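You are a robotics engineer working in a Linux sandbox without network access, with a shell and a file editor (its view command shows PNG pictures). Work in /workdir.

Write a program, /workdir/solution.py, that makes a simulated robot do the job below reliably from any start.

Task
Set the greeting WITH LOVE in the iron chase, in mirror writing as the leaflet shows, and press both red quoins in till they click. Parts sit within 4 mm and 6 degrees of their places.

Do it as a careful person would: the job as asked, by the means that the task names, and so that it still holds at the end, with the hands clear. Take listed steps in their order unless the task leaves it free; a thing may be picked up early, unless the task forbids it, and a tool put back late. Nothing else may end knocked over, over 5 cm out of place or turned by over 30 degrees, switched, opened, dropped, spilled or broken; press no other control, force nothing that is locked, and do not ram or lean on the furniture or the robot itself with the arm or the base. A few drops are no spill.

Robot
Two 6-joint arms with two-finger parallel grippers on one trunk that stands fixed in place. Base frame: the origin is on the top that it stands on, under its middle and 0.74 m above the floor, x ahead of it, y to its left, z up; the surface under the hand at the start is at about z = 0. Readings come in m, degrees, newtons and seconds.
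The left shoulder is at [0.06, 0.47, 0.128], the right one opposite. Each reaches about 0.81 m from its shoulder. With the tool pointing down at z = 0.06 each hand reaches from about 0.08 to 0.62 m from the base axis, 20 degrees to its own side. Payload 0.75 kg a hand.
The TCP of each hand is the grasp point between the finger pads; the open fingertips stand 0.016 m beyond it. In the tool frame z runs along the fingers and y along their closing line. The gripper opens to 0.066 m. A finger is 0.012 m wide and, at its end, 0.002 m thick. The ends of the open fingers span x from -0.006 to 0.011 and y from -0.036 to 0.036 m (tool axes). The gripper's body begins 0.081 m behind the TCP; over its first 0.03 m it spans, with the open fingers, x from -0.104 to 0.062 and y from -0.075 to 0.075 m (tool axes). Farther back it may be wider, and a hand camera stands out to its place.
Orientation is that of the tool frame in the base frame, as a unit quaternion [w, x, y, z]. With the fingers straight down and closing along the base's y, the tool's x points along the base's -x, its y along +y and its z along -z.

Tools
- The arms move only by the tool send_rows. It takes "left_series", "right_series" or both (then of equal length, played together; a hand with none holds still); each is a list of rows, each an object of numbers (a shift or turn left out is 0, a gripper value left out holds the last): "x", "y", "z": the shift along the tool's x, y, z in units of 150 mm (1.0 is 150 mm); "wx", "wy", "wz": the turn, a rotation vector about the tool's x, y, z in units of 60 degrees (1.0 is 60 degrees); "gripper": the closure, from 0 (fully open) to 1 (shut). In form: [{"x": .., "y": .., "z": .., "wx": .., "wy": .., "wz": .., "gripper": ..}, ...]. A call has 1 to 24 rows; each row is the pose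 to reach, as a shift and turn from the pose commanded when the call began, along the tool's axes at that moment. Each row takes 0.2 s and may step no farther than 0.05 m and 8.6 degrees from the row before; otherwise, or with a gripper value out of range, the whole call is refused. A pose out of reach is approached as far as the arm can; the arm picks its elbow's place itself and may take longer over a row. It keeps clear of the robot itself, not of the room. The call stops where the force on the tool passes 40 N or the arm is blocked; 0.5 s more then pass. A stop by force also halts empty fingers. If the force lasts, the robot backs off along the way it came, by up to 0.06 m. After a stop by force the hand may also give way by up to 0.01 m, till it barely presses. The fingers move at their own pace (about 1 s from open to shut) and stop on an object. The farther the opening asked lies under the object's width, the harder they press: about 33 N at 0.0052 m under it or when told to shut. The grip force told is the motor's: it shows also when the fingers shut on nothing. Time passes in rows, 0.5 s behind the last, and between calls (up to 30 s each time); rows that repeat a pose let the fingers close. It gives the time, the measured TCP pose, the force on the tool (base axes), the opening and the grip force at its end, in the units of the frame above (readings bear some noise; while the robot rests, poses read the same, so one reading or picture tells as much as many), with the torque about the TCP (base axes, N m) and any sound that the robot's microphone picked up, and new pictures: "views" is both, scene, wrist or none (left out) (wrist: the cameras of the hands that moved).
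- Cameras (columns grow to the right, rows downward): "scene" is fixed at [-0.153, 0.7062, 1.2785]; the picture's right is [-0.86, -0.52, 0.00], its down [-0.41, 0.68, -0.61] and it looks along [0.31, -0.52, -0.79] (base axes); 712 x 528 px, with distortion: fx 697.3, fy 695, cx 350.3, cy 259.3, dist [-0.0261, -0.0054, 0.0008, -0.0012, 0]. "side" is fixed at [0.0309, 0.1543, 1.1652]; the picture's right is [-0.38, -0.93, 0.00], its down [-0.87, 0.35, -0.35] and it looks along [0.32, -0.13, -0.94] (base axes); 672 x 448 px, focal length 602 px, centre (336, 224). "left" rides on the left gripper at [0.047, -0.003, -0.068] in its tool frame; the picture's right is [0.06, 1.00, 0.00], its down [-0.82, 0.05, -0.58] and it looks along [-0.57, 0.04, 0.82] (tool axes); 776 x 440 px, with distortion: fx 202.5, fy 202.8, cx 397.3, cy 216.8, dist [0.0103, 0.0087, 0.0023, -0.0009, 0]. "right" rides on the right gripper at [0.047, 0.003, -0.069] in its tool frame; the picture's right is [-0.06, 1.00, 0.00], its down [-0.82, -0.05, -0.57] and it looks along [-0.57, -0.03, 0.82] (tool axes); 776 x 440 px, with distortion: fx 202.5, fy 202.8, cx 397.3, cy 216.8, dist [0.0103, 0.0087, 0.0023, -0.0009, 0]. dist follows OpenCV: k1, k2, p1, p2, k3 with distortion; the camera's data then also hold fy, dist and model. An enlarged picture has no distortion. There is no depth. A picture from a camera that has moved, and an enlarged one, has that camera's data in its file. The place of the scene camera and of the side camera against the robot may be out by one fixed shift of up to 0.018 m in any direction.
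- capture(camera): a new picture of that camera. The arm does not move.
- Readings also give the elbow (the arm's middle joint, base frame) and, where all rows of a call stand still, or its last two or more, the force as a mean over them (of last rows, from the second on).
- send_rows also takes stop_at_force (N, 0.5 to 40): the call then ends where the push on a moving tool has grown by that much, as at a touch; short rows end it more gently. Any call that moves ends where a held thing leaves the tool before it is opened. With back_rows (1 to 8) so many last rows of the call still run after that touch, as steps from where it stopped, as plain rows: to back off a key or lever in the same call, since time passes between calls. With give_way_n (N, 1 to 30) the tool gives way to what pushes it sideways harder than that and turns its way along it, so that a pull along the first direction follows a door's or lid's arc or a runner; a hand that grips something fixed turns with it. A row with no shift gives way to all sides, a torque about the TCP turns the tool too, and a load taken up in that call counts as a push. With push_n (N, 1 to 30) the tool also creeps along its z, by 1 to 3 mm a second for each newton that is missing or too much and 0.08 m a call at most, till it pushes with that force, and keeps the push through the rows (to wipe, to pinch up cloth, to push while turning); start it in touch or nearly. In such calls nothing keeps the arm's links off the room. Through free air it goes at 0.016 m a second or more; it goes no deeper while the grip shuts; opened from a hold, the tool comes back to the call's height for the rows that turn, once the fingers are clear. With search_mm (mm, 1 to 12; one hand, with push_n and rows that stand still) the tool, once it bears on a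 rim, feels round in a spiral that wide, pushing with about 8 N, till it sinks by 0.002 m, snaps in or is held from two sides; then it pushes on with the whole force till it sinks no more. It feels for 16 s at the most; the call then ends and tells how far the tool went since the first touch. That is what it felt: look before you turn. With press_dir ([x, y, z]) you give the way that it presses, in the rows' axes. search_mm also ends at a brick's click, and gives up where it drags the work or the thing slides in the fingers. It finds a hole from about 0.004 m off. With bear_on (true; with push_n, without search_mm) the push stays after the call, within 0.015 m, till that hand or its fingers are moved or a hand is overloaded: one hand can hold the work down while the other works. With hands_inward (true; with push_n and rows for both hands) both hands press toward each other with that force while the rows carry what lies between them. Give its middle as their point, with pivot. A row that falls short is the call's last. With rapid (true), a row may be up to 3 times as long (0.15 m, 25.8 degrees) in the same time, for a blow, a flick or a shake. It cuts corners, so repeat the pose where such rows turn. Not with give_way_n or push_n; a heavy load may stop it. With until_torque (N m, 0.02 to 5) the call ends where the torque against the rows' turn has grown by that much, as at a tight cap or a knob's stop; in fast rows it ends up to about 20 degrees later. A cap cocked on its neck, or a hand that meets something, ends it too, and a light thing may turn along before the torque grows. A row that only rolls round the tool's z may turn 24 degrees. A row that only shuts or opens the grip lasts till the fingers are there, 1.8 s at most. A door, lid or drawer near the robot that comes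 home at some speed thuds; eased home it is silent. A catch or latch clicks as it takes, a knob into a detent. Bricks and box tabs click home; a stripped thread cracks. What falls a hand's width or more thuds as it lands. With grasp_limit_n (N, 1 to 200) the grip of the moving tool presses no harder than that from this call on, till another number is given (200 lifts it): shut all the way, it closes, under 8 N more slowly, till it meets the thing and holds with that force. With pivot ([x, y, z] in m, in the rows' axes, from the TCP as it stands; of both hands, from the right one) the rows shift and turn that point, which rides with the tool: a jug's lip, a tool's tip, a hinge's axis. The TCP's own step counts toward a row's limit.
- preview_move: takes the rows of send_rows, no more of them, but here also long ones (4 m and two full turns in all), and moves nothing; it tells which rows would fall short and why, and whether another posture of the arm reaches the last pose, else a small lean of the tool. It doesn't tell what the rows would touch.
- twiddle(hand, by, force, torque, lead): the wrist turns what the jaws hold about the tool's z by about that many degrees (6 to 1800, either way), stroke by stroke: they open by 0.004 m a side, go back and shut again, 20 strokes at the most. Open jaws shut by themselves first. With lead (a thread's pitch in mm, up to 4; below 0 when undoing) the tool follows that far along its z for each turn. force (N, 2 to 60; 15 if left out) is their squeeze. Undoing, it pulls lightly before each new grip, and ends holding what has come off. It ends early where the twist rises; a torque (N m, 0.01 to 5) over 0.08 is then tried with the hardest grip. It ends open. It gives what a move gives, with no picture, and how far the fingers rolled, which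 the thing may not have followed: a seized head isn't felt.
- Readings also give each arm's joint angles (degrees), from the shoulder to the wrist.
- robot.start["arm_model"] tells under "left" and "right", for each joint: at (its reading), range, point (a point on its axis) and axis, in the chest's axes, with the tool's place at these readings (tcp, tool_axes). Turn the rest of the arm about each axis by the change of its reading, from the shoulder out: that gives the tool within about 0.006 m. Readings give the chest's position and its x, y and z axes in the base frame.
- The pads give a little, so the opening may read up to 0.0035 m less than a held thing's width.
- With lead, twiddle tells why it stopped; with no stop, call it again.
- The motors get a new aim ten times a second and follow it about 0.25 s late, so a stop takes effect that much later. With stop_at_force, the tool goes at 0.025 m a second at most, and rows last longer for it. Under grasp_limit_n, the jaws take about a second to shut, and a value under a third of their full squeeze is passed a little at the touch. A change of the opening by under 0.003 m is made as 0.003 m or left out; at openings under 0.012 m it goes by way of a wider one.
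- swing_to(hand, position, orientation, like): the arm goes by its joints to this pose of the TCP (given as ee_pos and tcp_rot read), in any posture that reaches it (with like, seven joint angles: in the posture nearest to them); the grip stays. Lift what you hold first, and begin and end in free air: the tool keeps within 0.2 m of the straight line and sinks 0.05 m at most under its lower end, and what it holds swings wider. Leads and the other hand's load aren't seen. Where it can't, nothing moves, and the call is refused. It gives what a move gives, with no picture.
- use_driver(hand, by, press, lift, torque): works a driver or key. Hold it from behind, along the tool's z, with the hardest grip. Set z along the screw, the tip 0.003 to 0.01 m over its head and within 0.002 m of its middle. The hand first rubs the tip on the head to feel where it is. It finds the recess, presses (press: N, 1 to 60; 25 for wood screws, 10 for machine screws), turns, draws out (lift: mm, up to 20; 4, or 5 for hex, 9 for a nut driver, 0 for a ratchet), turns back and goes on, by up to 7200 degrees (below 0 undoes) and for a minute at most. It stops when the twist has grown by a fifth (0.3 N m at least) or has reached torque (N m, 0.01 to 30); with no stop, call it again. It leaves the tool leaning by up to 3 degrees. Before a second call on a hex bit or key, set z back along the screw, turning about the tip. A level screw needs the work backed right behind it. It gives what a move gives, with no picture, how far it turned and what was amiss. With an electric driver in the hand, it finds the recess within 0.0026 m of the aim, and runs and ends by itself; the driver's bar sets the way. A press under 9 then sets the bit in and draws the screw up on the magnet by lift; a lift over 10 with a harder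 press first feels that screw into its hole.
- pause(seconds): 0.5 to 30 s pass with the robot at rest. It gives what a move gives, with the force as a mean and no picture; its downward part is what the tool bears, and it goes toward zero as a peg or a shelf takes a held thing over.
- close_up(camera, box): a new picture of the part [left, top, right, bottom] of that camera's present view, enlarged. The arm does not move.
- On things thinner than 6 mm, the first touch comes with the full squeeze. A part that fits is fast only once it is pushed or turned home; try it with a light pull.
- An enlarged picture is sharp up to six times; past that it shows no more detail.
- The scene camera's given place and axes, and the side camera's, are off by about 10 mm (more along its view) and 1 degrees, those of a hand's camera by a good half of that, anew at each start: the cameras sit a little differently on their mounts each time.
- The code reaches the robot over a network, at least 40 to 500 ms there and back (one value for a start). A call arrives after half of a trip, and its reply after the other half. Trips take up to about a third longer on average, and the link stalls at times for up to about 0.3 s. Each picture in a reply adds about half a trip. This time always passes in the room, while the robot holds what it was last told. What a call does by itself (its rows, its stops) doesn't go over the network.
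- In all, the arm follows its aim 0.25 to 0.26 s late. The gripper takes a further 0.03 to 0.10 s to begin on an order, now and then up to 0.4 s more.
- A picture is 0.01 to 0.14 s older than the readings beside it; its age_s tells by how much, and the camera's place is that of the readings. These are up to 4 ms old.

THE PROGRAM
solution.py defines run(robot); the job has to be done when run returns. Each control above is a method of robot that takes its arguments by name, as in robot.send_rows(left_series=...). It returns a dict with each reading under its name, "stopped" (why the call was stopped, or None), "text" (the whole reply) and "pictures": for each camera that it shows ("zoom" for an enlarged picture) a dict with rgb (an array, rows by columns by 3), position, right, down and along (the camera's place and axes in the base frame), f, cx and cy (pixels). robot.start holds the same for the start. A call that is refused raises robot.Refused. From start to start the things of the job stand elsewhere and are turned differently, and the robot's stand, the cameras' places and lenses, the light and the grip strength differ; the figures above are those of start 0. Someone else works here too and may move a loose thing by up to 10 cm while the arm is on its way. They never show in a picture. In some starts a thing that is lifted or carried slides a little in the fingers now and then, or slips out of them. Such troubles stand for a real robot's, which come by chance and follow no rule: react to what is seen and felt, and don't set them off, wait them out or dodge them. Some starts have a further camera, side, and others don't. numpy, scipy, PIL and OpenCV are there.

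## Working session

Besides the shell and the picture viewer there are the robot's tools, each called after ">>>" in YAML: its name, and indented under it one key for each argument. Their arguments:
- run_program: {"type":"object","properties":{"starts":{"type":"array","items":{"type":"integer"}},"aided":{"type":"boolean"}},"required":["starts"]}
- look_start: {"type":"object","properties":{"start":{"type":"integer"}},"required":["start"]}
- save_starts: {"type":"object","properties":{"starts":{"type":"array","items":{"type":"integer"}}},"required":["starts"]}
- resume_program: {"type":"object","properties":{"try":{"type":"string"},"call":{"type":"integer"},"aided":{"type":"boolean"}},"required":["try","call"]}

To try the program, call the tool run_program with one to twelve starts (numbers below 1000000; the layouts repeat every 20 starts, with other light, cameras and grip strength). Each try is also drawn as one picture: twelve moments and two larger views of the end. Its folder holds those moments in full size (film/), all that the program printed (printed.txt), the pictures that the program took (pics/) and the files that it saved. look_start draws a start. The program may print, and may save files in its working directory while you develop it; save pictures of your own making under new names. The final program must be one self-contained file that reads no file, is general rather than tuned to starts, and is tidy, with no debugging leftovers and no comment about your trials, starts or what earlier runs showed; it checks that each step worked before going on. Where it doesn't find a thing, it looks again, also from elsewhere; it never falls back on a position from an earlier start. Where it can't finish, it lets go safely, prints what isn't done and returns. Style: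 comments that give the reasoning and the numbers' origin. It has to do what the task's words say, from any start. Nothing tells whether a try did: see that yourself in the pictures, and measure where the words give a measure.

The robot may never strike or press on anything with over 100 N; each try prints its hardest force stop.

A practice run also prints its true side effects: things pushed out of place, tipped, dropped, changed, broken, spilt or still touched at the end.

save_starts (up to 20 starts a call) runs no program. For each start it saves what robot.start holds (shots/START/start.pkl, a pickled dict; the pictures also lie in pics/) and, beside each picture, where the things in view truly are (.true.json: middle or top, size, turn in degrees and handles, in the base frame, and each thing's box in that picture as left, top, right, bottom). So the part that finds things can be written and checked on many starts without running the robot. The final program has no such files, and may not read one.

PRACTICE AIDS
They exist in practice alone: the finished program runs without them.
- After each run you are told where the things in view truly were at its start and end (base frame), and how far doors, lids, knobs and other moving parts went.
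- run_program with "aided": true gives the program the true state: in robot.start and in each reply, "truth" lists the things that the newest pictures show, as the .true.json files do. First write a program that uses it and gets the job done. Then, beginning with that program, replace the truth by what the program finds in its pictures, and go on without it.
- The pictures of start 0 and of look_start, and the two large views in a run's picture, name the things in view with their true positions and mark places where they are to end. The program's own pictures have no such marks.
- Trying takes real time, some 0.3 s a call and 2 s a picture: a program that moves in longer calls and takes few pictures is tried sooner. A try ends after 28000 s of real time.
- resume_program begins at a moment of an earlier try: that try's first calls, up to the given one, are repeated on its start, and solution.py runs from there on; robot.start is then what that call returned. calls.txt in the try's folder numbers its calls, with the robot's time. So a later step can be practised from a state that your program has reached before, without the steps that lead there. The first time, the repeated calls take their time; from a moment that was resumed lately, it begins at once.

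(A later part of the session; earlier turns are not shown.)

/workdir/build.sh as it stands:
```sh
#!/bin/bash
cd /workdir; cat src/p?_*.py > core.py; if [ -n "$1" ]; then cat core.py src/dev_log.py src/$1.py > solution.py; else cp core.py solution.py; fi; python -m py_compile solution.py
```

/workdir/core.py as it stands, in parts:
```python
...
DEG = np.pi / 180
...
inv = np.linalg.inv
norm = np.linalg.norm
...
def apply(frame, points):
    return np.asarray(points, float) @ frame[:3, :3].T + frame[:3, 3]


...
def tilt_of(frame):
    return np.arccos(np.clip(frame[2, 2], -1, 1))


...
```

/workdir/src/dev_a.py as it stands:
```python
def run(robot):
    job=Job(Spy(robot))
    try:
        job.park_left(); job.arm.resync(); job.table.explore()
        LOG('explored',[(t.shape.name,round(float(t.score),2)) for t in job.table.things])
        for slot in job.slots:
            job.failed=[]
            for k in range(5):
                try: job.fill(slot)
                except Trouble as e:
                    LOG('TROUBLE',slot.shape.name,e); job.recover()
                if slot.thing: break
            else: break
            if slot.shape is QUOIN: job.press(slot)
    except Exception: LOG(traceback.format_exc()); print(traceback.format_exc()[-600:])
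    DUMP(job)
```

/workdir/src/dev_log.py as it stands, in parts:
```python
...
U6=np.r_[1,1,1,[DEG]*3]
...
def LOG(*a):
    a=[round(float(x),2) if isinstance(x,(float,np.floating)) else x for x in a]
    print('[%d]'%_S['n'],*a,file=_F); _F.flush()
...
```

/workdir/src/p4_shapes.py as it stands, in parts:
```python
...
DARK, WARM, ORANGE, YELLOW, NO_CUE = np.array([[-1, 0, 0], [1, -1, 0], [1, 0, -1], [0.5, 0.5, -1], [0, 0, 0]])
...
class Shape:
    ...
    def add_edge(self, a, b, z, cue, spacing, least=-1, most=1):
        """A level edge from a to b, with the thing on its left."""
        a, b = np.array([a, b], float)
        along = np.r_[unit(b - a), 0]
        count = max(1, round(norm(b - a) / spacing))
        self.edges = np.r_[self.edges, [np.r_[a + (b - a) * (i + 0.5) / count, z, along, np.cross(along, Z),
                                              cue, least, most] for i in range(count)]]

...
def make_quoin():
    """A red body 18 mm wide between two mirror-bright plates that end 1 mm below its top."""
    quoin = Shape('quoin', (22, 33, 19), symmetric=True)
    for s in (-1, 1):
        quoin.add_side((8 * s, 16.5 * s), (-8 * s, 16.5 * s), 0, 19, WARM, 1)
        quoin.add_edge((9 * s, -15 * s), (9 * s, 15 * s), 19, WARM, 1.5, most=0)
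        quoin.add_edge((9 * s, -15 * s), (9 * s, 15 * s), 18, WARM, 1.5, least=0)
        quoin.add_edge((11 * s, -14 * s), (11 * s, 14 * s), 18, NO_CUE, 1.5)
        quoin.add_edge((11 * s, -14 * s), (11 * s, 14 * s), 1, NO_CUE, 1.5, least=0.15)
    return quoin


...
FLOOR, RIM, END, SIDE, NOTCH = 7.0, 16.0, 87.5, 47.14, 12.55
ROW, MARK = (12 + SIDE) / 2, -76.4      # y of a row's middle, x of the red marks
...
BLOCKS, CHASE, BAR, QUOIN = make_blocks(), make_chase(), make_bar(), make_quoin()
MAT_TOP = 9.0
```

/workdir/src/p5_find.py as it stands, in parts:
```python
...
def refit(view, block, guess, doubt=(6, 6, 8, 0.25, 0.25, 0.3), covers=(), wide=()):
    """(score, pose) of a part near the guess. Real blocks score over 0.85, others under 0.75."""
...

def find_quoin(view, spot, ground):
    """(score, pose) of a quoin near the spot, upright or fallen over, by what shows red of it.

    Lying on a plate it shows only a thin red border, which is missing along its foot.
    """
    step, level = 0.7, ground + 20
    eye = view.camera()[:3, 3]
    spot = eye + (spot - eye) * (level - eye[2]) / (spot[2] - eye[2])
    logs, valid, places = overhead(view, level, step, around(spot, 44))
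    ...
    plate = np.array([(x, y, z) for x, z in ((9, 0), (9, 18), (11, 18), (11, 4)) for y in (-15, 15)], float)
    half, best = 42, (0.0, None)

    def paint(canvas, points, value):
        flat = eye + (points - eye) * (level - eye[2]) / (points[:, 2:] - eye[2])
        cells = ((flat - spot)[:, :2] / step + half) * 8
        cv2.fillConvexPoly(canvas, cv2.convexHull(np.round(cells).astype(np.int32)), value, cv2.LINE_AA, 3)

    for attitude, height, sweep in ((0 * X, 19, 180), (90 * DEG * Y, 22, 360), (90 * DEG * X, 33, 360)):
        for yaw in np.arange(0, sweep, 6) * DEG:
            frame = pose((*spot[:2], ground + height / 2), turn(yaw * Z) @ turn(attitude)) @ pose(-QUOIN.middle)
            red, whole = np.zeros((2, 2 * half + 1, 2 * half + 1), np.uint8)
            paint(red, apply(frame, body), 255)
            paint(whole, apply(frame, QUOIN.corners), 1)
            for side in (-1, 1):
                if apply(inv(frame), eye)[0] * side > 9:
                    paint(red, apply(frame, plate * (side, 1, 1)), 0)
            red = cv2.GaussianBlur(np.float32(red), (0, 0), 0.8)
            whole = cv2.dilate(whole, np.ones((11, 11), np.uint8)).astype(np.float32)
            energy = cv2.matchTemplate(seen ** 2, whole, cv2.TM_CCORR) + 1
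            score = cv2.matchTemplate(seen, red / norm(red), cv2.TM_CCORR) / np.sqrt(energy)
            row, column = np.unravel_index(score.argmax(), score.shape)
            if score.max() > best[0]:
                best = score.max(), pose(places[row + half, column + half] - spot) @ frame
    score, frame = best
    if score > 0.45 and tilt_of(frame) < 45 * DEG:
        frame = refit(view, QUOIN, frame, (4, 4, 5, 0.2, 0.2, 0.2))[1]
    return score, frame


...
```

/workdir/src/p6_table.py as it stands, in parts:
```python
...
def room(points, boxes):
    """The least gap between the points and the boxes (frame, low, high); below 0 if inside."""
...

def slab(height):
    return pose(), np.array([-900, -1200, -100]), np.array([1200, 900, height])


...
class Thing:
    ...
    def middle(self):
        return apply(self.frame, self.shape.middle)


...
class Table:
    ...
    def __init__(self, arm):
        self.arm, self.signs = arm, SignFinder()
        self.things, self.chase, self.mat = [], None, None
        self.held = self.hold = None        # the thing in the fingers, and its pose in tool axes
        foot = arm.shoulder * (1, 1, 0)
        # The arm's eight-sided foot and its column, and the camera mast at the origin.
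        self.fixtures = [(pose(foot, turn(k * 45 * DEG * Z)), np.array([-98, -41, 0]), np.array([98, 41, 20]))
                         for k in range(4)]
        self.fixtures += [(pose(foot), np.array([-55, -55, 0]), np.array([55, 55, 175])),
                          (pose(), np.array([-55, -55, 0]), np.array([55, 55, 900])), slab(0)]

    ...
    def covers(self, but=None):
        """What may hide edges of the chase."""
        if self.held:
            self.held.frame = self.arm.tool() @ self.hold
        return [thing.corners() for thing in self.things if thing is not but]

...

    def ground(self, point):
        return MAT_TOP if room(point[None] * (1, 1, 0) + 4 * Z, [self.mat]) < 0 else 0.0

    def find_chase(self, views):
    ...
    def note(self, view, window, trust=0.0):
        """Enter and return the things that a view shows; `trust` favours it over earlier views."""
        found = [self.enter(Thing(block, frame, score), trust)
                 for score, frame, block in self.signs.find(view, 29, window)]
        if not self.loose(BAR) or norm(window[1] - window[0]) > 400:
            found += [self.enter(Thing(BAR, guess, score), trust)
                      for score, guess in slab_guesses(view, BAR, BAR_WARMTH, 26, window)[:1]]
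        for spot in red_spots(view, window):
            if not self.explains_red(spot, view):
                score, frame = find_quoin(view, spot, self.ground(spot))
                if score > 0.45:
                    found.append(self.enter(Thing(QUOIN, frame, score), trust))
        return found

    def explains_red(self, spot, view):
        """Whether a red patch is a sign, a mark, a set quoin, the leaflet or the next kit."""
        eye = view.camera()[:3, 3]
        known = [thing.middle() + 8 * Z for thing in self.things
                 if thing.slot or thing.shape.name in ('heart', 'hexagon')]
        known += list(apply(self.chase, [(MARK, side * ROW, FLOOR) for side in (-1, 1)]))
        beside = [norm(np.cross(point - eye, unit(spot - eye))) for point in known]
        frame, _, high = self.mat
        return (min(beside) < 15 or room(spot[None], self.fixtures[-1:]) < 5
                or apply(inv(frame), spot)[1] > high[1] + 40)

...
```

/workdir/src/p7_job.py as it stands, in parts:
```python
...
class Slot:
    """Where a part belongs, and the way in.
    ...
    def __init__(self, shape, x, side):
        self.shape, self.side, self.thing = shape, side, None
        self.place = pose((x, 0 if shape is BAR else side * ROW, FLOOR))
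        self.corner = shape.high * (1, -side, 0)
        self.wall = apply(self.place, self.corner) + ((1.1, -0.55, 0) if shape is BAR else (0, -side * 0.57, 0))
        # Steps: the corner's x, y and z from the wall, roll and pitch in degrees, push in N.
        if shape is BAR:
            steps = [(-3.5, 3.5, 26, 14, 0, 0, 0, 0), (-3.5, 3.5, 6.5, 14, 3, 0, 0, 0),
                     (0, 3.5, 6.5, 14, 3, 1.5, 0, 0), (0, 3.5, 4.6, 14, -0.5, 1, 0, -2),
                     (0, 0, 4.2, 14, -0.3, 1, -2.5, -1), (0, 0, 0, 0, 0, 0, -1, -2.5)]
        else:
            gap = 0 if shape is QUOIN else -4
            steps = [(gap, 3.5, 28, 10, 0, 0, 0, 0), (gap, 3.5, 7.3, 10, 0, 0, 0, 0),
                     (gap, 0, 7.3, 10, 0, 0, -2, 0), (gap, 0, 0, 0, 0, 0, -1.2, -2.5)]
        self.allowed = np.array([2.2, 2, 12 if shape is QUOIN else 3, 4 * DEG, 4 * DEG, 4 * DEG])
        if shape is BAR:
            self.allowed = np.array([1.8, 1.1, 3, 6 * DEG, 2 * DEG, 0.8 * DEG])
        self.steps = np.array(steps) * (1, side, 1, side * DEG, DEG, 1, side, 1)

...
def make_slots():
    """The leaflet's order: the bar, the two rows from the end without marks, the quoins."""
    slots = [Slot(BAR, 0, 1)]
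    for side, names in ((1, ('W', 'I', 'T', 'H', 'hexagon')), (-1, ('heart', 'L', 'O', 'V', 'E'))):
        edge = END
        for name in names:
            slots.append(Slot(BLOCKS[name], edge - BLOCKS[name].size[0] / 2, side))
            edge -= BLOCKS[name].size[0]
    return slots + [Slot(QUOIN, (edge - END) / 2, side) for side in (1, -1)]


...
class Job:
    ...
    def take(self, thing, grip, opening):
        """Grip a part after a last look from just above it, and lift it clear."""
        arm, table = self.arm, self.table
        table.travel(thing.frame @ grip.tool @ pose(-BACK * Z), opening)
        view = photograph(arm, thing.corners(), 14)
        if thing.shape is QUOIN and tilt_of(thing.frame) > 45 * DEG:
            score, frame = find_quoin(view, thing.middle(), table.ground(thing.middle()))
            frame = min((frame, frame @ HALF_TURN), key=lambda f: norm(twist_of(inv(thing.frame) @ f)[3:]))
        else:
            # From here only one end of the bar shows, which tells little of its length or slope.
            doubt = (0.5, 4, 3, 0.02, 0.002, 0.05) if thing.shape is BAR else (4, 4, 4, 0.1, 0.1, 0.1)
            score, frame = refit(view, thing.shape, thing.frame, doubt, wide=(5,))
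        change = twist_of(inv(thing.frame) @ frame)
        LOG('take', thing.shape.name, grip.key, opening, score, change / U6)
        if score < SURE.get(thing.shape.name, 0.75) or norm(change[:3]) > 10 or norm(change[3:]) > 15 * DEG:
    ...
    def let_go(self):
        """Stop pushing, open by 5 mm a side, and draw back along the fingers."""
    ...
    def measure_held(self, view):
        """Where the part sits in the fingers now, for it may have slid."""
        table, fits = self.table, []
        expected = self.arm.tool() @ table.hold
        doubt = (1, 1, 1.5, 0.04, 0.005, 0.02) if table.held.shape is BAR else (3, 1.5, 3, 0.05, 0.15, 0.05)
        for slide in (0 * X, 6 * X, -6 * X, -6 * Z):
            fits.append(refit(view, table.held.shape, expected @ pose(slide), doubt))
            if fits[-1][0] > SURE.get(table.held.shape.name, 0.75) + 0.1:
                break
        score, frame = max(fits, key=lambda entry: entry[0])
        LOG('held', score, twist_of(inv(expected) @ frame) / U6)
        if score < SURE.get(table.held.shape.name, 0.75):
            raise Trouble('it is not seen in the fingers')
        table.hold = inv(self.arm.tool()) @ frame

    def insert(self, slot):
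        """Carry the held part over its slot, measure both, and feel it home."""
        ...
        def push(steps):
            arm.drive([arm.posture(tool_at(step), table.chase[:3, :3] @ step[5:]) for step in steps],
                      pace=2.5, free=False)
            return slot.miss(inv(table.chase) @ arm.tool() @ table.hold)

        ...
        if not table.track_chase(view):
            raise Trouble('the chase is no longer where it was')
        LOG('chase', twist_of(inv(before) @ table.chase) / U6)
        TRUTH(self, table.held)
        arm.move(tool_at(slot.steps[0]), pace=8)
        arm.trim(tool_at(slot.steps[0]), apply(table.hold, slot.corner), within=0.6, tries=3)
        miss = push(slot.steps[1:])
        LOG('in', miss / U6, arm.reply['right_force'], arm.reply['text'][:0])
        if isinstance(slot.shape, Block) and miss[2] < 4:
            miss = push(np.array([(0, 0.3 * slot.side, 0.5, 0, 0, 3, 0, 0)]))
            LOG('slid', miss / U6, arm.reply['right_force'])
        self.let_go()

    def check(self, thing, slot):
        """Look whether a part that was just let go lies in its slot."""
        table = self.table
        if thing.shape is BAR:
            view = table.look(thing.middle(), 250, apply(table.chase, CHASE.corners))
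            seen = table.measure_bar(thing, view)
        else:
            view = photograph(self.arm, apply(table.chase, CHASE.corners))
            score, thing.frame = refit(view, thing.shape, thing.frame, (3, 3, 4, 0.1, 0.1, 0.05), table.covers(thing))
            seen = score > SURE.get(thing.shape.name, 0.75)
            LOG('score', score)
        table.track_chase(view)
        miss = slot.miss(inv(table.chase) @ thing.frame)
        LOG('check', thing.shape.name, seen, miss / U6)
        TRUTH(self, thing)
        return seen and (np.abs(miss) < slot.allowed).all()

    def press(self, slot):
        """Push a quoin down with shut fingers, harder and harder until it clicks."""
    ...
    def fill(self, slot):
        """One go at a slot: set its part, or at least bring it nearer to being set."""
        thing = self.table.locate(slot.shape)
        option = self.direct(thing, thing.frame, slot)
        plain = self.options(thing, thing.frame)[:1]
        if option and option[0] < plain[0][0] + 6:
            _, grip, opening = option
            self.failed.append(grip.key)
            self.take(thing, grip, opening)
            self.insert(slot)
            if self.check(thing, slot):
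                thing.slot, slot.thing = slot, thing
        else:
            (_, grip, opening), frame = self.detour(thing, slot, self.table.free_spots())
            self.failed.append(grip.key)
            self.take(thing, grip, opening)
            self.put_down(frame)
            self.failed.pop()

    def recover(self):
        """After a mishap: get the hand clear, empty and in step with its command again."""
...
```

```bash
cd /workdir; python - <<'E'
s=open('src/p4_shapes.py').read()
s=s.replace('''        quoin.add_edge((11 * s, -14 * s), (11 * s, 14 * s), 1, NO_CUE, 1.5, least=0.15)
''','')
open('src/p4_shapes.py','w').write(s)

s=open('src/p5_find.py').read()
s=s.replace("def find_quoin(view, spot, ground):","def find_quoin(view, spot, ground, may_lie=True):")
s=s.replace('''    for attitude, height, sweep in ((0 * X, 19, 180), (90 * DEG * Y, 22, 360), (90 * DEG * X, 33, 360)):
''','''    attitudes = (0 * X, 19, 180), (90 * DEG * Y, 22, 360), (90 * DEG * X, 33, 360)
    for attitude, height, sweep in attitudes[:3 if may_lie else 1]:
''')
s=s.replace("frame = refit(view, QUOIN, frame, (4, 4, 5, 0.2, 0.2, 0.2))[1]","frame = refit(view, QUOIN, frame, (4, 4, 3, 0.01, 0.01, 0.2))[1]     # its tilt shows too little")
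open('src/p5_find.py','w').write(s)

s=open('src/p6_table.py').read()
s=s.replace('''                score, frame = find_quoin(view, spot, self.ground(spot))
''','''                score, frame = self.find_quoin(view, spot)
''')
s=s.replace('''    def ground(self, point):
        return MAT_TOP if room(point[None] * (1, 1, 0) + 4 * Z, [self.mat]) < 0 else 0.0
''','''    def off_mat(self, point):
        """How far a point lies beyond the mat's edge; below 0 on the mat."""
        return outside(point, *self.mat)

    def in_chase(self, point):
        return outside(point, self.chase, CHASE.low, CHASE.high) < 0

    def find_quoin(self, view, spot):
        if self.in_chase(spot):
            return find_quoin(view, spot, MAT_TOP + FLOOR + 2, may_lie=False)
        return find_quoin(view, spot, MAT_TOP if self.off_mat(spot) < 0 else 0)
''')
s=s.replace('''def slab(height):''','''def outside(point, frame, low, high):
    """The same for one point, seen from above."""
    local = apply(inv(frame), point)
    return np.maximum(low - local, local - high)[:2].max()


def slab(height):''')
s=s.replace('''        known += list(apply(self.chase, [(MARK, side * ROW, FLOOR) for side in (-1, 1)]))
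''','''        quoins = [thing.middle() for thing in self.things if thing.shape is QUOIN]
        known += [mark for mark in apply(self.chase, [(MARK, side * ROW, FLOOR) for side in (-1, 1)])
                  if all(norm((mark - quoin)[:2]) > 15 for quoin in quoins)]
''')
open('src/p6_table.py','w').write(s)

s=open('src/p7_job.py').read()
a=s.index("        else:\n            gap = 0 if"); b=s.index("        self.allowed = np.array([2.2")
s=s[:a]+'''        else:
            steps = [(-4, 3.5, 28, 10, 0, 0, 0, 0), (-4, 3.5, 6.5, 10, 0, 0, 0, 0),
                     (-4, 0, 6.5, 10, 0, 0, -2, 0), (-4, 0, 0, 0, 0, 0, -1.2, -2.5)]
        if shape is QUOIN:
            # No room to stay off the last block: meet it above the rim and slide down along it.
            steps = [steps[0], (-4, 3.5, 14, 10, 0, 0, 0, 0), (0, 3.5, 14, 10, 0, 2.5, 0, 0),
                     (0, 3.5, 6.5, 10, 0, 2, 0, 0), (0, 0, 6.5, 10, 0, 2, -2, 0), (0, 0, 0, 0, 0, 1, -1.2, -2.5)]
'''+s[b:]
s=s.replace("Slot(QUOIN, (edge - END) / 2, side)","Slot(QUOIN, edge - QUOIN.high[0], side)")
s=s.replace('''        self.allowed = np.array([2.2, 2, 12 if shape is QUOIN else 3, 4 * DEG, 4 * DEG, 4 * DEG])''','''        self.allowed = np.array([3.5 if shape is QUOIN else 2.2, 2, 3.5, 4 * DEG, 4 * DEG, 4 * DEG])''')
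s=s.replace("self.allowed = np.array([1.8, 1.1, 3, 6 * DEG, 2 * DEG, 0.8 * DEG])","self.allowed = np.array([1.8, 1.1, 4, 6 * DEG, 2 * DEG, 0.8 * DEG])")
s=s.replace('''(0, 3.5, 4.6, 14, -0.5, 1, 0, -2),
                     (0, 0, 4.2, 14''','''(0, 3.5, 3.6, 14, -0.5, 1, 0, -2),
                     (0, 0, 3.2, 14''').replace("(-3.5, 3.5, 6.5, 14, 3, 0, 0, 0)","(-3.5, 3.5, 5.7, 14, 3, 0, 0, 0)").replace("(0, 3.5, 6.5, 14, 3, 1.5, 0, 0)","(0, 3.5, 5.7, 14, 3, 1.5, 0, 0)")
s=s.replace('''        if thing.shape is QUOIN and tilt_of(thing.frame) > 45 * DEG:
            score, frame = find_quoin(view, thing.middle(), table.ground(thing.middle()))''','''        if thing.shape is QUOIN:
            score, frame = table.find_quoin(view, thing.middle())''')
s=s.replace('''        doubt = (1, 1, 1.5, 0.04, 0.005, 0.02) if table.held.shape is BAR else (3, 1.5, 3, 0.05, 0.15, 0.05)
''','''        doubt = {BAR: (1, 1, 1.5, 0.04, 0.005, 0.02), QUOIN: (3, 1.5, 0.5, 0.02, 0.01, 0.02)}.get(
            table.held.shape, (3, 1.5, 2, 0.05, 0.06, 0.05))
''')
s=s.replace('''        if isinstance(slot.shape, Block) and miss[2] < 4:
            miss = push(np.array([(0, 0.3 * slot.side, 0.5, 0, 0, 3, 0, 0)]))
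            LOG('slid', miss / U6, arm.reply['right_force'])
        self.let_go()
''','''        if isinstance(slot.shape, Block) and miss[2] < 3:
            miss = push(np.array([(0, 0.3 * slot.side, 0.5, 0, 0, 3, 0, 0)]))
            LOG('slid', miss / U6, arm.reply['right_force'])
        self.let_go()
        return miss[2] < 3
''')
s=s.replace('''            score, thing.frame = refit(view, thing.shape, thing.frame, (3, 3, 4, 0.1, 0.1, 0.05), table.covers(thing))''','''            tilt = 0.01 if thing.shape is QUOIN else 0.1
            score, thing.frame = refit(view, thing.shape, thing.frame, (3, 3, 3, tilt, tilt, 0.05), table.covers(thing))''')
s=s.replace('''        if option and option[0] < plain[0][0] + 6:''','''        # A quoin's tilt can't be seen well, so one that may be tilted is first stood on the mat.
        level = slot.shape is not QUOIN or (self.table.off_mat(thing.middle()) < -14
                                            and not self.table.in_chase(thing.middle()))
        if level and option and option[0] < plain[0][0] + 6:''')
s=s.replace('''            self.insert(slot)
            if self.check(thing, slot):''','''            if self.insert(slot) and self.check(thing, slot):''')
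open('src/p7_job.py','w').write(s)
s=open('src/dev_a.py').read()
s=s.replace("range(5)","range(4)").replace("if slot.shape is QUOIN: job.press(slot)","if slot.shape is QUOIN: job.press(slot)")
s=s.replace("LOG('TROUBLE',slot.shape.name,e); job.recover()","LOG('TROUBLE',slot.shape.name,e)\n                    if 'not found' in str(e): raise\n                    job.recover()")
open('src/dev_a.py','w').write(s)
E
./build.sh dev_a
```

```text
(no output)
```

>>> run_program:
  starts: [2,0,7]
  aided: true

```text
start 2: the program ran to its end; ended at 851 s after 440 calls; force stops 0; side effects: none; picture: runs/015_start2/film.png
truly, at the start (base frame, m): iron chase middle [0.35, -0.217, 0.017], turned -90.0 degrees; wooden spacing bar middle [0.485, -0.217, 0.023], turned -90.0 degrees; letter o block middle [0.307, -0.076, 0.021], turned -55.0 degrees; letter t block middle [0.258, -0.142, 0.021], turned -81.0 degrees; heart block middle [0.368, 0.082, 0.016], turned 98.0 degrees; letter w block middle [0.535, -0.22, 0.021], turned -161.0 degrees; letter e block middle [0.223, -0.033, 0.021], turned 180.0 degrees; letter v block middle [0.25, -0.334, 0.021], turned 18.0 degrees; letter h block middle [0.187, -0.188, 0.017], turned 99.0 degrees; letter l block middle [0.295, -0.394, 0.021], turned -144.0 degrees; hexagon block middle [0.435, -0.486, 0.021], turned 172.0 degrees; letter i block middle [0.586, -0.479, 0.012], turned 169.0 degrees; red spring quoin middle [0.478, -0.403, 0.019], turned -80.0 degrees; red spring quoin middle [0.527, -0.479, 0.019], turned -13.0 degrees; brown spacer strip middle [0.455, 0.387, 0.021], turned -90.0 degrees; teal front cover middle [0.428, 0.582, 0.024], turned -90.0 degrees
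truly, at the end (base frame, m): iron chase middle [0.35, -0.218, 0.017], turned -90.0 degrees; wooden spacing bar middle [0.35, -0.218, 0.022], turned 90.0 degrees; letter o block middle [0.32, -0.233, 0.028], turned -90.0 degrees; letter t block middle [0.379, -0.234, 0.028], turned -90.0 degrees; heart block middle [0.32, -0.29, 0.028], turned -90.0 degrees; letter w block middle [0.379, -0.285, 0.028], turned -90.0 degrees; letter e block middle [0.321, -0.168, 0.028], turned -90.0 degrees; letter v block middle [0.321, -0.198, 0.028], turned -90.0 degrees; letter h block middle [0.379, -0.204, 0.028], turned 90.0 degrees; letter l block middle [0.32, -0.263, 0.028], turned -90.0 degrees; hexagon block middle [0.379, -0.172, 0.028], turned -90.0 degrees; letter i block middle [0.379, -0.257, 0.028], turned -90.0 degrees; red spring quoin middle [0.32, -0.142, 0.026], turned -88.0 degrees; red spring quoin middle [0.379, -0.142, 0.026], turned -90.0 degrees; green project board middle [0.38, -0.217, 0.009], turned -90.0 degrees; letter k block middle [0.27, 0.018, 0.021], turned -85.0 degrees

start 0: the program ran to its end; ended at 671 s after 331 calls; force stops 0; side effects: none; picture: runs/015_start0/film.png
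truly, at the start (base frame, m): iron chase middle [0.326, -0.251, 0.017], turned -4.0 degrees; wooden spacing bar middle [0.485, -0.217, 0.023], turned -90.0 degrees; letter o block middle [0.211, -0.111, 0.021], turned 20.0 degrees; letter t block middle [0.506, 0.03, 0.021], turned 148.0 degrees; heart block middle [0.407, -0.069, 0.021], turned 27.0 degrees; letter w block middle [0.357, -0.148, 0.021], turned -167.0 degrees; letter e block middle [0.386, 0.074, 0.018], turned -57.0 degrees; letter v block middle [0.194, -0.427, 0.019], turned 52.0 degrees; letter h block middle [0.145, -0.323, 0.012], turned -39.0 degrees; letter l block middle [0.178, -0.211, 0.012], turned -88.0 degrees; hexagon block middle [0.263, -0.451, 0.021], turned -75.0 degrees; letter i block middle [0.411, -0.159, 0.021], turned 96.0 degrees; red spring quoin middle [0.523, -0.381, 0.019], turned 44.0 degrees; red spring quoin middle [0.555, -0.465, 0.019], turned -123.0 degrees; brown spacer strip middle [0.455, 0.387, 0.021], turned -90.0 degrees; teal back cover middle [0.35, 0.387, 0.037], turned -90.0 degrees
truly, at the end (base frame, m): iron chase middle [0.327, -0.251, 0.017], turned -4.0 degrees; wooden spacing bar middle [0.327, -0.251, 0.022], turned 176.0 degrees; letter o block middle [0.339, -0.281, 0.028], turned 176.0 degrees; letter t block middle [0.345, -0.223, 0.028], turned -4.0 degrees; heart block middle [0.396, -0.285, 0.028], turned -4.0 degrees; letter w block middle [0.396, -0.226, 0.028], turned -4.0 degrees; letter e block middle [0.386, 0.075, 0.018], turned -58.0 degrees; letter v block middle [0.193, -0.427, 0.019], turned 52.0 degrees; letter h block middle [0.315, -0.221, 0.028], turned 176.0 degrees; letter l block middle [0.37, -0.283, 0.028],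 turned -4.0 degrees; hexagon block middle [0.283, -0.218, 0.028], turned 176.0 degrees; letter i block middle [0.368, -0.224, 0.028], turned -4.0 degrees; red spring quoin middle [0.523, -0.381, 0.019], turned 44.0 degrees; red spring quoin middle [0.555, -0.465, 0.019], turned -123.0 degrees; letter f block middle [0.344, -0.377, 0.021], turned -88.0 degrees; brown spacer strip middle [0.455, 0.387, 0.021], turned -90.0 degrees

start 7: the program ran to its end; ended at 470 s after 243 calls; force stops 0; side effects: none; picture: runs/015_start7/film.png
truly, at the start (base frame, m): iron chase middle [0.35, -0.217, 0.017], turned -90.0 degrees; wooden spacing bar middle [0.485, -0.217, 0.023], turned -90.0 degrees; letter o block middle [0.393, -0.049, 0.021], turned 122.0 degrees; letter t block middle [0.441, -0.189, 0.021], turned 91.0 degrees; heart block middle [0.212, 0.018, 0.021], turned -90.0 degrees; letter w block middle [0.215, -0.221, 0.021], turned -47.0 degrees; letter e block middle [0.497, 0.044, 0.021], turned -162.0 degrees; letter v block middle [0.21, -0.124, 0.021], turned -176.0 degrees; letter h block middle [0.243, -0.477, 0.021], turned 153.0 degrees; letter l block middle [0.237, -0.279, 0.021], turned 170.0 degrees; hexagon block middle [0.348, -0.464, 0.021], turned -97.0 degrees; letter i block middle [0.499, -0.354, 0.021], turned 81.0 degrees; red spring quoin middle [0.247, -0.354, 0.019], turned -38.0 degrees; red spring quoin middle [0.172, -0.408, 0.011], turned -28.0 degrees; letter k block middle [0.27, 0.018, 0.021], turned -85.0 degrees; letter f block middle [0.344, -0.377, 0.021], turned -88.0 degrees
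truly, at the end (base frame, m): iron chase middle [0.35, -0.217, 0.017], turned -90.0 degrees; wooden spacing bar middle [0.35, -0.218, 0.022], turned -90.0 degrees; letter o block middle [0.393, -0.049, 0.021], turned 122.0 degrees; letter t block middle [0.379, -0.234, 0.028], turned -90.0 degrees; heart block middle [0.321, -0.289, 0.028], turned -90.0 degrees; letter w block middle [0.379, -0.284, 0.028], turned -90.0 degrees; letter e block middle [0.497, 0.044, 0.021], turned -162.0 degrees; letter v block middle [0.21, -0.124, 0.021], turned -176.0 degrees; letter h block middle [0.379, -0.204, 0.028], turned 90.0 degrees; letter l block middle [0.237, -0.279, 0.021], turned 170.0 degrees; hexagon block middle [0.379, -0.171, 0.028], turned -90.0 degrees; letter i block middle [0.379, -0.256, 0.028], turned 90.0 degrees; red spring quoin middle [0.247, -0.354, 0.019], turned -38.0 degrees; red spring quoin middle [0.172, -0.408, 0.011], turned -28.0 degrees; teal back cover middle [0.35, 0.387, 0.037], turned -90.0 degrees; blue album page middle [0.341, 0.582, 0.023], turned -90.0 degrees
```

```bash
cd /workdir && ls && ls runs | tail -20 && wc -l src/*.py && cat build.sh
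```

```text
__pycache__
build.sh
core.py
exp2.py
exp_base.py
fit1.py
fit2.py
fit3.py
g1.py
g2.py
id1.py
id2.py
lab.py
mont.py
off.py
pics
plot.py
ref.py
runs
shots
show.py
solution.py
src
start0
summ.py
t1.py
t2.py
t3.py
t4.py
t5.py
t6.py
t7.py
t8.py
t9.py
tmp
003_start13
004_start16
005_start16
005_start2
005_start9
006_start16
007_start13
007_start2
008_start13
009_start7
010_start0
010_start17
010_start7
011_start2
012_start2
013_start2
014_start2
015_start0
015_start2
015_start7
   18 src/dev_a.py
   32 src/dev_data.py
   34 src/dev_log.py
   78 src/p1_geo.py
  245 src/p2_arm.py
   84 src/p3_view.py
  139 src/p4_shapes.py
  284 src/p5_find.py
  365 src/p6_table.py
  357 src/p7_job.py
 1636 total
#!/bin/bash
cd /workdir; cat src/p?_*.py > core.py; if [ -n "$1" ]; then cat core.py src/dev_log.py src/$1.py > solution.py; else cp core.py solution.py; fi; python -m py_compile solution.py
```

```bash
cd /workdir && tail -60 runs/015_start0/log.txt; echo ------; tail -40 runs/015_start7/log.txt; echo -----; grep -n -i "click\|press" runs/015_start2/log.txt
```

```text
[209] take heart (0, 0, 0) 48.0 0.98 [-0.21  0.31  1.01  0.73 -0.58 -0.16]
[209]    truth in chase [ 68.11 187.21  12.  ] yaw 31.0 tilt 0 mine [ 68.12 188.08  13.74] 31 1 chase [0.326, -0.251, 0.017] -4.0
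[215] gripped 32.8 34.0 [-0.25 -0.31 -2.13 -0.21  0.29 -0.  ]
[218] held 0.96 [-0.19  0.14 -0.35  0.26  0.97  0.43]
[218] chase [-0.91  0.32  0.72 -0.1   0.14 -0.2 ]
[218]    truth in chase [ 67.21 -29.38  57.  ] yaw 0.0 tilt 11 mine [ 67.8  -29.34  57.05] 1 10 chase [0.326, -0.251, 0.017] -4.0
[224] in [-3.5   0.93 -0.12 -0.26 -0.12  0.06] [4.3, -0.3, 5.4] 
[225] slid [0.78 0.72 0.12 0.08 0.26 0.24] [-1.0, 0.4, -1.6]
[229] score 0.99
[229] check heart True [-0.43  0.65 -0.01  0.02 -0.35 -0.15]
[229]    truth in chase [ 72.2  -29.03  19.  ] yaw 0.0 tilt 0 mine [ 72.   -28.92  18.49] 0 1 chase [0.326, -0.251, 0.017] -4.0
[234] take L (0, 0, 0) 48.0 0.96 [-0.47  1.38  0.13  0.76  2.04  0.2 ]
[234]    truth in chase [-150.43   29.58    3.  ] yaw -84.0 tilt 0 mine [-150.6    28.83    2.67] -84 1 chase [0.326, -0.251, 0.017] -4.0
[238] gripped 32.8 34.0 [-0.39  0.35  0.73  0.11  0.22 -0.09]
[241] held 0.95 [ 0.3  -0.04 -0.85  0.17  1.61  0.06]
[241] chase [-0.28 -0.15 -0.07 -0.06  0.07  0.14]
[241]    truth in chase [ 43.99 -27.    59.  ] yaw 0.0 tilt 10 mine [ 43.76 -28.01  58.44] 0 10 chase [0.326, -0.251, 0.017] -4.0
[247] in [-5.14  0.72  0.06 -0.02 -0.1   0.22] [-1.8, -0.2, -0.8] 
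[248] slid [ 0.18  0.06  0.12 -0.12  0.01  0.03] [-4.4, -0.9, 1.7]
[252] score 0.97
[252] check L True [ 0.11  0.51 -0.27  0.15 -0.51  0.08]
[252]    truth in chase [ 45.13 -28.92  19.  ] yaw 0.0 tilt 0 mine [ 45.51 -29.09  18.23] 0 1 chase [0.326, -0.251, 0.017] -4.0
[256] take O (0, 0, 0) 48.0 0.97 [-0.09 -0.   -0.    0.26 -0.11  0.01]
[256]    truth in chase [-124.49  131.64   12.  ] yaw 24.0 tilt 0 mine [-124.44  131.59   12.36] 24 0 chase [0.326, -0.251, 0.017] -4.0
[261] gripped 32.8 34.0 [-0.04 -0.05 -0.54 -0.14  0.12  0.05]
[264] held 0.97 [ 0.21  0.06 -0.24 -0.26  0.57  0.42]
[264] chase [ 0.08 -0.28 -0.04 -0.1   0.04 -0.04]
[264]    truth in chase [ 11.93 -27.23  58.  ] yaw 1.0 tilt 10 mine [ 11.74 -27.49  57.7 ] 1 10 chase [0.326, -0.251, 0.017] -4.0
[267] in [-3.84  0.91  0.08  0.05 -0.01  0.11] [-4.1, -4.4, 0.0] 
[268] slid [0.54 0.06 0.07 0.17 0.1  0.29] [-8.8, -1.3, -1.8]
[272] score 0.96
[272] check O True [ 1.44  0.18  0.33  0.2  -4.13  0.26]
[272]    truth in chase [ 14.06 -29.09  19.  ] yaw 0.0 tilt 0 mine [ 16.11 -29.43  18.8 ] 0 4 chase [0.327, -0.251, 0.017] -4.0
[277] take O (2, 0, 0) 48.0 0.96 [-0.82  0.7  -0.98  1.57  2.68  0.08]
[277]    truth in chase [ 14.06 -29.09  19.  ] yaw 0.0 tilt 0 mine [ 15.18 -29.42  18.35] 0 1 chase [0.327, -0.251, 0.017] -4.0
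[281] gripped 32.8 34.0 [ 0.76  0.19 -1.15  0.13  0.21 -0.05]
[285] held 0.97 [-0.45 -0.   -0.07 -0.41  1.4  -0.05]
[285] chase [-0.37  0.22 -0.13 -0.12  0.05  0.03]
[285]    truth in chase [ 11.21 -31.29  57.  ] yaw 180.0 tilt 11 mine [ 12.04 -31.89  56.82] 0 11 chase [0.327, -0.251, 0.017] -4.0
[291] in [-4.9   0.41  0.28 -0.03 -0.2   0.17] [3.7, 0.9, 3.1] 
[292] slid [ 0.67 -0.08  0.27  0.19 -0.08  0.23] [-6.9, -1.9, -1.1]
[296] score 0.97
[296] check O True [ 1.13  0.46  0.33 -0.   -3.94  0.39]
[296]    truth in chase [ 14.06 -29.09  19.  ] yaw 180.0 tilt 0 mine [ 15.84 -29.12  18.8 ] 0 4 chase [0.327, -0.251, 0.017] -4.0
[300] take V (0, 15, 0) 48.0 0.97 [ 2.24 -3.44  2.43 -7.65 -5.08  0.38]
[300]    truth in chase [-121.4  -184.92   10.  ] yaw 56.0 tilt 19 mine [-120.39 -185.41    7.71] 56 18 chase [0.327, -0.251, 0.017] -4.0
[301]    TEXT send_rows time_s: 619.7 | left_ee_pos: [0.3949, 0.4683, 0.2019] | left_tcp_rot: [-0.01, 0.0, 1.0, 0.001] | left_force: [-0.2, -0.2, 0.4] | left_wrist_torque: [-0.01, -0.01, -0.01] | left_gripper_width: 0.0659 | left_grip_force: 0.0 | left_joint angles: [0.3, -3.7, 0.0, 99.3, -0.1, 85.5, 0.3] | left_elbow: [0.0999, 0.4699, 0.431] | right_ee_pos: [0.1804, -0.4056, 0.0681] | right_tcp_rot: [-0.01, -0.385, 0.922, -0.027] | right_force: [5.7, 0.9, 1.3] | right_wrist_torque: [0.0, 0.18, 0.03] | right_gripper_width: 0.0479 | right_grip_force: 0.1 | right_joint angles: [32.5, -34.8, 0.0, 152.9, -3.2, 63.8, -11.4] | right_elbow: [-0.0429, -0.536, 0.4079] | right hand out of reach, approached as far as the arm can: row 2 (row 2: the arm would m
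[301] TROUBLE V the arm stopped: out of reach
[307] take V (0, 0, 10) 48.0 0.98 [ 3.51 -4.37  1.38 -7.94 -7.48  1.23]
[307]    truth in chase [-121.4  -184.92   10.  ] yaw 56.0 tilt 19 mine [-120.73 -185.22    6.77] 57 15 chase [0.327, -0.251, 0.017] -4.0
[308]    TEXT send_rows time_s: 631.7 | left_ee_pos: [0.3949, 0.4683, 0.2019] | left_tcp_rot: [-0.01, 0.0, 1.0, 0.001] | left_force: [0.7, -0.4, -1.2] | left_wrist_torque: [-0.02, -0.01, -0.01] | left_gripper_width: 0.0659 | left_grip_force: 0.0 | left_joint angles: [0.3, -3.7, 0.0, 99.3, -0.1, 85.5, 0.3] | left_elbow: [0.0999, 0.4699, 0.431] | right_ee_pos: [0.189, -0.4072, 0.0759] | right_tcp_rot: [0.107, -0.389, 0.914, 0.038] | right_force: [6.1, -1.5, 4.9] | right_wrist_torque: [0.02, 0.19, 0.09] | right_gripper_width: 0.0475 | right_grip_force: 0.0 | right_joint angles: [18.6, -47.3, 0.0, 157.7, 6.2, 57.8, -30.3] | right_elbow: [-0.1108, -0.527, 0.375] | right hand out of reach, approached as far as the arm can: row 2 (row 2: the arm would mee
[308] TROUBLE V the arm stopped: out of reach
[314] take V (0, 30, 0) 48.0 0.96 [  2.89  -4.45   1.39 -11.03  -8.35  -0.18]
[314]    truth in chase [-121.4  -184.92   10.  ] yaw 56.0 tilt 19 mine [-120.49 -185.27    7.25] 56 18 chase [0.327, -0.251, 0.017] -4.0
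[319]    TEXT send_rows time_s: 650.9 | left_ee_pos: [0.3949, 0.4683, 0.2019] | left_tcp_rot: [-0.01, 0.0, 1.0, 0.001] | left_force: [-0.8, -0.2, 0.3] | left_wrist_torque: [-0.03, 0.01, 0.06] | left_gripper_width: 0.0659 | left_grip_force: 0.0 | left_joint angles: [0.3, -3.7, 0.0, 99.3, -0.1, 85.5, 0.3] | left_elbow: [0.0999, 0.4699, 0.431] | right_ee_pos: [0.1783, -0.4071, 0.0393] | right_tcp_rot: [-0.095, -0.355, 0.925, -0.101] | right_force: [-0.7, 0.9, 4.9] | right_wrist_torque: [-0.04, 0.15, 0.02] | right_gripper_width: 0.0479 | right_grip_force: 0.0 | right_joint angles: [39.3, -19.6, 0.0, 151.2, -8.5, 62.8, 2.1] | right_elbow: [0.025, -0.498, 0.4308] | right hand out of reach, approached as far as the arm can: row 2 (row 2: the arm would mee
[319] TROUBLE V the arm stopped: out of reach
[325] take V (0, 15, 10) 48.0 0.97 [ 1.52 -2.27  2.83 -4.58 -2.82  0.65]
[325]    truth in chase [-121.4  -184.92   10.  ] yaw 56.0 tilt 19 mine [-120.51 -185.3     7.61] 56 18 chase [0.327, -0.251, 0.017] -4.0
[329]    TEXT send_rows time_s: 667.7 | left_ee_pos: [0.3949, 0.4683, 0.2019] | left_tcp_rot: [-0.01, 0.0, 1.0, 0.001] | left_force: [0.7, 0.9, 0.7] | left_wrist_torque: [0.06, -0.01, -0.02] | left_gripper_width: 0.0659 | left_grip_force: 0.0 | left_joint angles: [0.3, -3.7, 0.0, 99.3, -0.1, 85.5, 0.3] | left_elbow: [0.0999, 0.4699, 0.431] | right_ee_pos: [0.1819, -0.4008, 0.0517] | right_tcp_rot: [0.032, -0.375, 0.925, -0.048] | right_force: [-1.3, 2.5, 3.9] | right_wrist_torque: [-0.05, 0.09, -0.09] | right_gripper_width: 0.0479 | right_grip_force: 0.1 | right_joint angles: [38.6, -35.0, 0.0, 156.7, -7.7, 56.6, -1.4] | right_elbow: [-0.0359, -0.5471, 0.408] | right hand out of reach, approached as far as the arm can: row 1 (row 1: the arm would m
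[329] TROUBLE V the arm stopped: out of reach
------
[132] score 0.96
[132] check T True [ 0.28 -0.01  0.57 -0.8  -0.36 -0.4 ]
[132]    truth in chase [16. 29. 19.] yaw 0.0 tilt 0 mine [17.2  29.72 19.07] 0 1 chase [0.35, -0.217, 0.017] -90.0
[137] take H (0, 0, 0) 48.0 0.95 [ 0.28 -0.02 -0.37  0.11 -0.57  0.09]
[137]    truth in chase [ 260. -107.   12.] yaw 243.0 tilt 0 mine [ 259.81 -107.08   12.41] 243 0 chase [0.35, -0.217, 0.017] -90.0
[143] gripped 33.0 34.0 [-0.32 -0.9   1.8  -0.13  0.43  0.23]
[146] held 0.89 [-0.9   0.26 -0.69  0.11  0.37  0.29]
[146] chase [ 1.12  0.17 -0.28  0.05  0.14 -0.52]
[146]    truth in chase [-17.  30.  57.] yaw 180.0 tilt 11 mine [-17.65  31.13  57.07] 1 11 chase [0.35, -0.217, 0.017] -90.0
[150] in [-3.99 -0.41  0.66  0.14 -0.23  0.11] [-1.8, -3.7, -0.5] 
[151] slid [-0.91 -0.34  1.42 -0.03  0.08  0.22] [3.0, 7.3, -0.5]
[155] score 0.96
[155] check H True [-1.31 -0.71 -0.04 -1.16  0.29  0.07]
[155]    truth in chase [-14.  29.  19.] yaw 180.0 tilt 0 mine [-14.25  29.1   18.45] 0 1 chase [0.35, -0.217, 0.017] -90.0
[159] take hexagon (0, 0, 0) 48.0 0.92 [ 0.05  0.23  0.04  0.08 -0.12 -0.07]
[159]    truth in chase [247.  -2.  12.] yaw -7.0 tilt 0 mine [246.76  -2.15  11.31] 173 0 chase [0.35, -0.217, 0.017] -90.0
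[165] gripped 33.0 34.0 [ 0.61 -0.06  0.9  -0.06 -0.12 -0.11]
[168] held 0.82 [-0.23  0.14 -0.16 -0.17  0.3  -0.02]
[168] chase [-0.17 -0.58 -0.02  0.01  0.01 -0.15]
[168]    truth in chase [-51.  30.  58.] yaw 0.0 tilt 11 mine [-50.8   31.25  58.61] 0 11 chase [0.35, -0.217, 0.017] -90.0
[174] in [-3.64 -0.27  0.86 -0.1  -0.23  0.27] [-0.2, -2.1, 1.5] 
[175] slid [ 0.53 -0.26  1.26 -0.27 -0.18 -0.07] [2.4, 5.8, -0.1]
[179] score 0.92
[179] check hexagon True [-0.79 -0.56  1.04 -1.65  0.1   0.12]
[179]    truth in chase [-46.  29.  19.] yaw 0.0 tilt 0 mine [-46.27  29.35  19.54] 0 1 chase [0.35, -0.217, 0.017] -90.0
[184] take heart (0, 0, 0) 48.0 0.89 [-0.9   0.95 -0.11  3.38  4.83 -0.05]
[184]    truth in chase [-235. -138.   12.] yaw 0.0 tilt 0 mine [-233.82 -138.15   12.76] 1 2 chase [0.35, -0.217, 0.017] -90.0
[190] gripped 33.0 34.0 [-0.25  0.77 -2.38 -0.04 -0.11 -0.15]
[193] held 0.89 [ 0.97 -0.19 -0.01  0.44 -0.09  0.54]
[193] chase [-0.19  0.65  0.25  0.11  0.09 -0.02]
[193]    truth in chase [ 69. -35.  57.] yaw 0.0 tilt 11 mine [ 69.85 -33.63  57.77] 1 9 chase [0.35, -0.217, 0.017] -90.0
[199] in [-4.26  1.11  1.21  0.21  0.16 -0.11] [-1.1, 0.5, 3.8] 
[200] slid [ 0.63  0.74  1.47 -0.1   0.13 -0.02] [2.3, 6.7, -0.9]
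[204] score 0.97
[204] check heart True [-0.56  1.28  1.22  1.38 -0.36 -0.45]
[204]    truth in chase [ 72. -29.  19.] yaw 0.0 tilt 0 mine [ 71.87 -28.57  19.72] 0 2 chase [0.35, -0.217, 0.017] -90.0
[213] TROUBLE L no way to take hold of it
[223] TROUBLE L no way to take hold of it
[233] TROUBLE L no way to take hold of it
[243] TROUBLE L no way to take hold of it
-----
139:[387] press 2 [-76.01  28.83  26.2 ] [2.5, 1.5, 1.3]
140:[388] press 6 [-75.44  28.6   26.2 ] [-2.8, -4.1, 2.8]
141:[389] press 10 [-75.52  28.82  26.09] [-2.5, -2.9, 7.4]
142:[390] press 15 [-75.43  28.29  25.98] [-2.7, -4.6, 8.9]
143:[391] press 20 [-76.09  28.73  25.21] [3.9, 2.5, 15.8]
144:[392] press 25 [-76.14  28.68  25.21] [4.9, 3.7, 20.4]
145:[393] press 30 [-76.01  28.65  25.22] [-1.2, -1.3, 21.4]
146:[394] press 35 [-76.    28.55  25.09] [-2.4, -1.7, 27.2]
160:[429] press 2 [-75.15 -29.09  26.77] [0.7, 0.3, -1.7]
161:[430] press 6 [-75.13 -29.41  26.57] [-1.7, -3.1, 1.1]
162:[431] press 10 [-75.16 -29.38  26.47] [1.5, 2.1, 4.7]
163:[432] press 15 [-75.16 -29.18  26.37] [2.2, 1.2, 12.5]
164:[433] press 20 [-75.2  -29.19  25.69] [2.9, 2.9, 12.7]
165:[434] press 25 [-75.15 -29.16  25.66] [-0.8, 0.0, 15.7]
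166:[435] press 30 [-75.14 -29.17  25.7 ] [6.0, 5.8, 24.2]
167:[436] press 35 [-75.1  -29.22  25.67] [-2.0, -2.9, 23.8]
```

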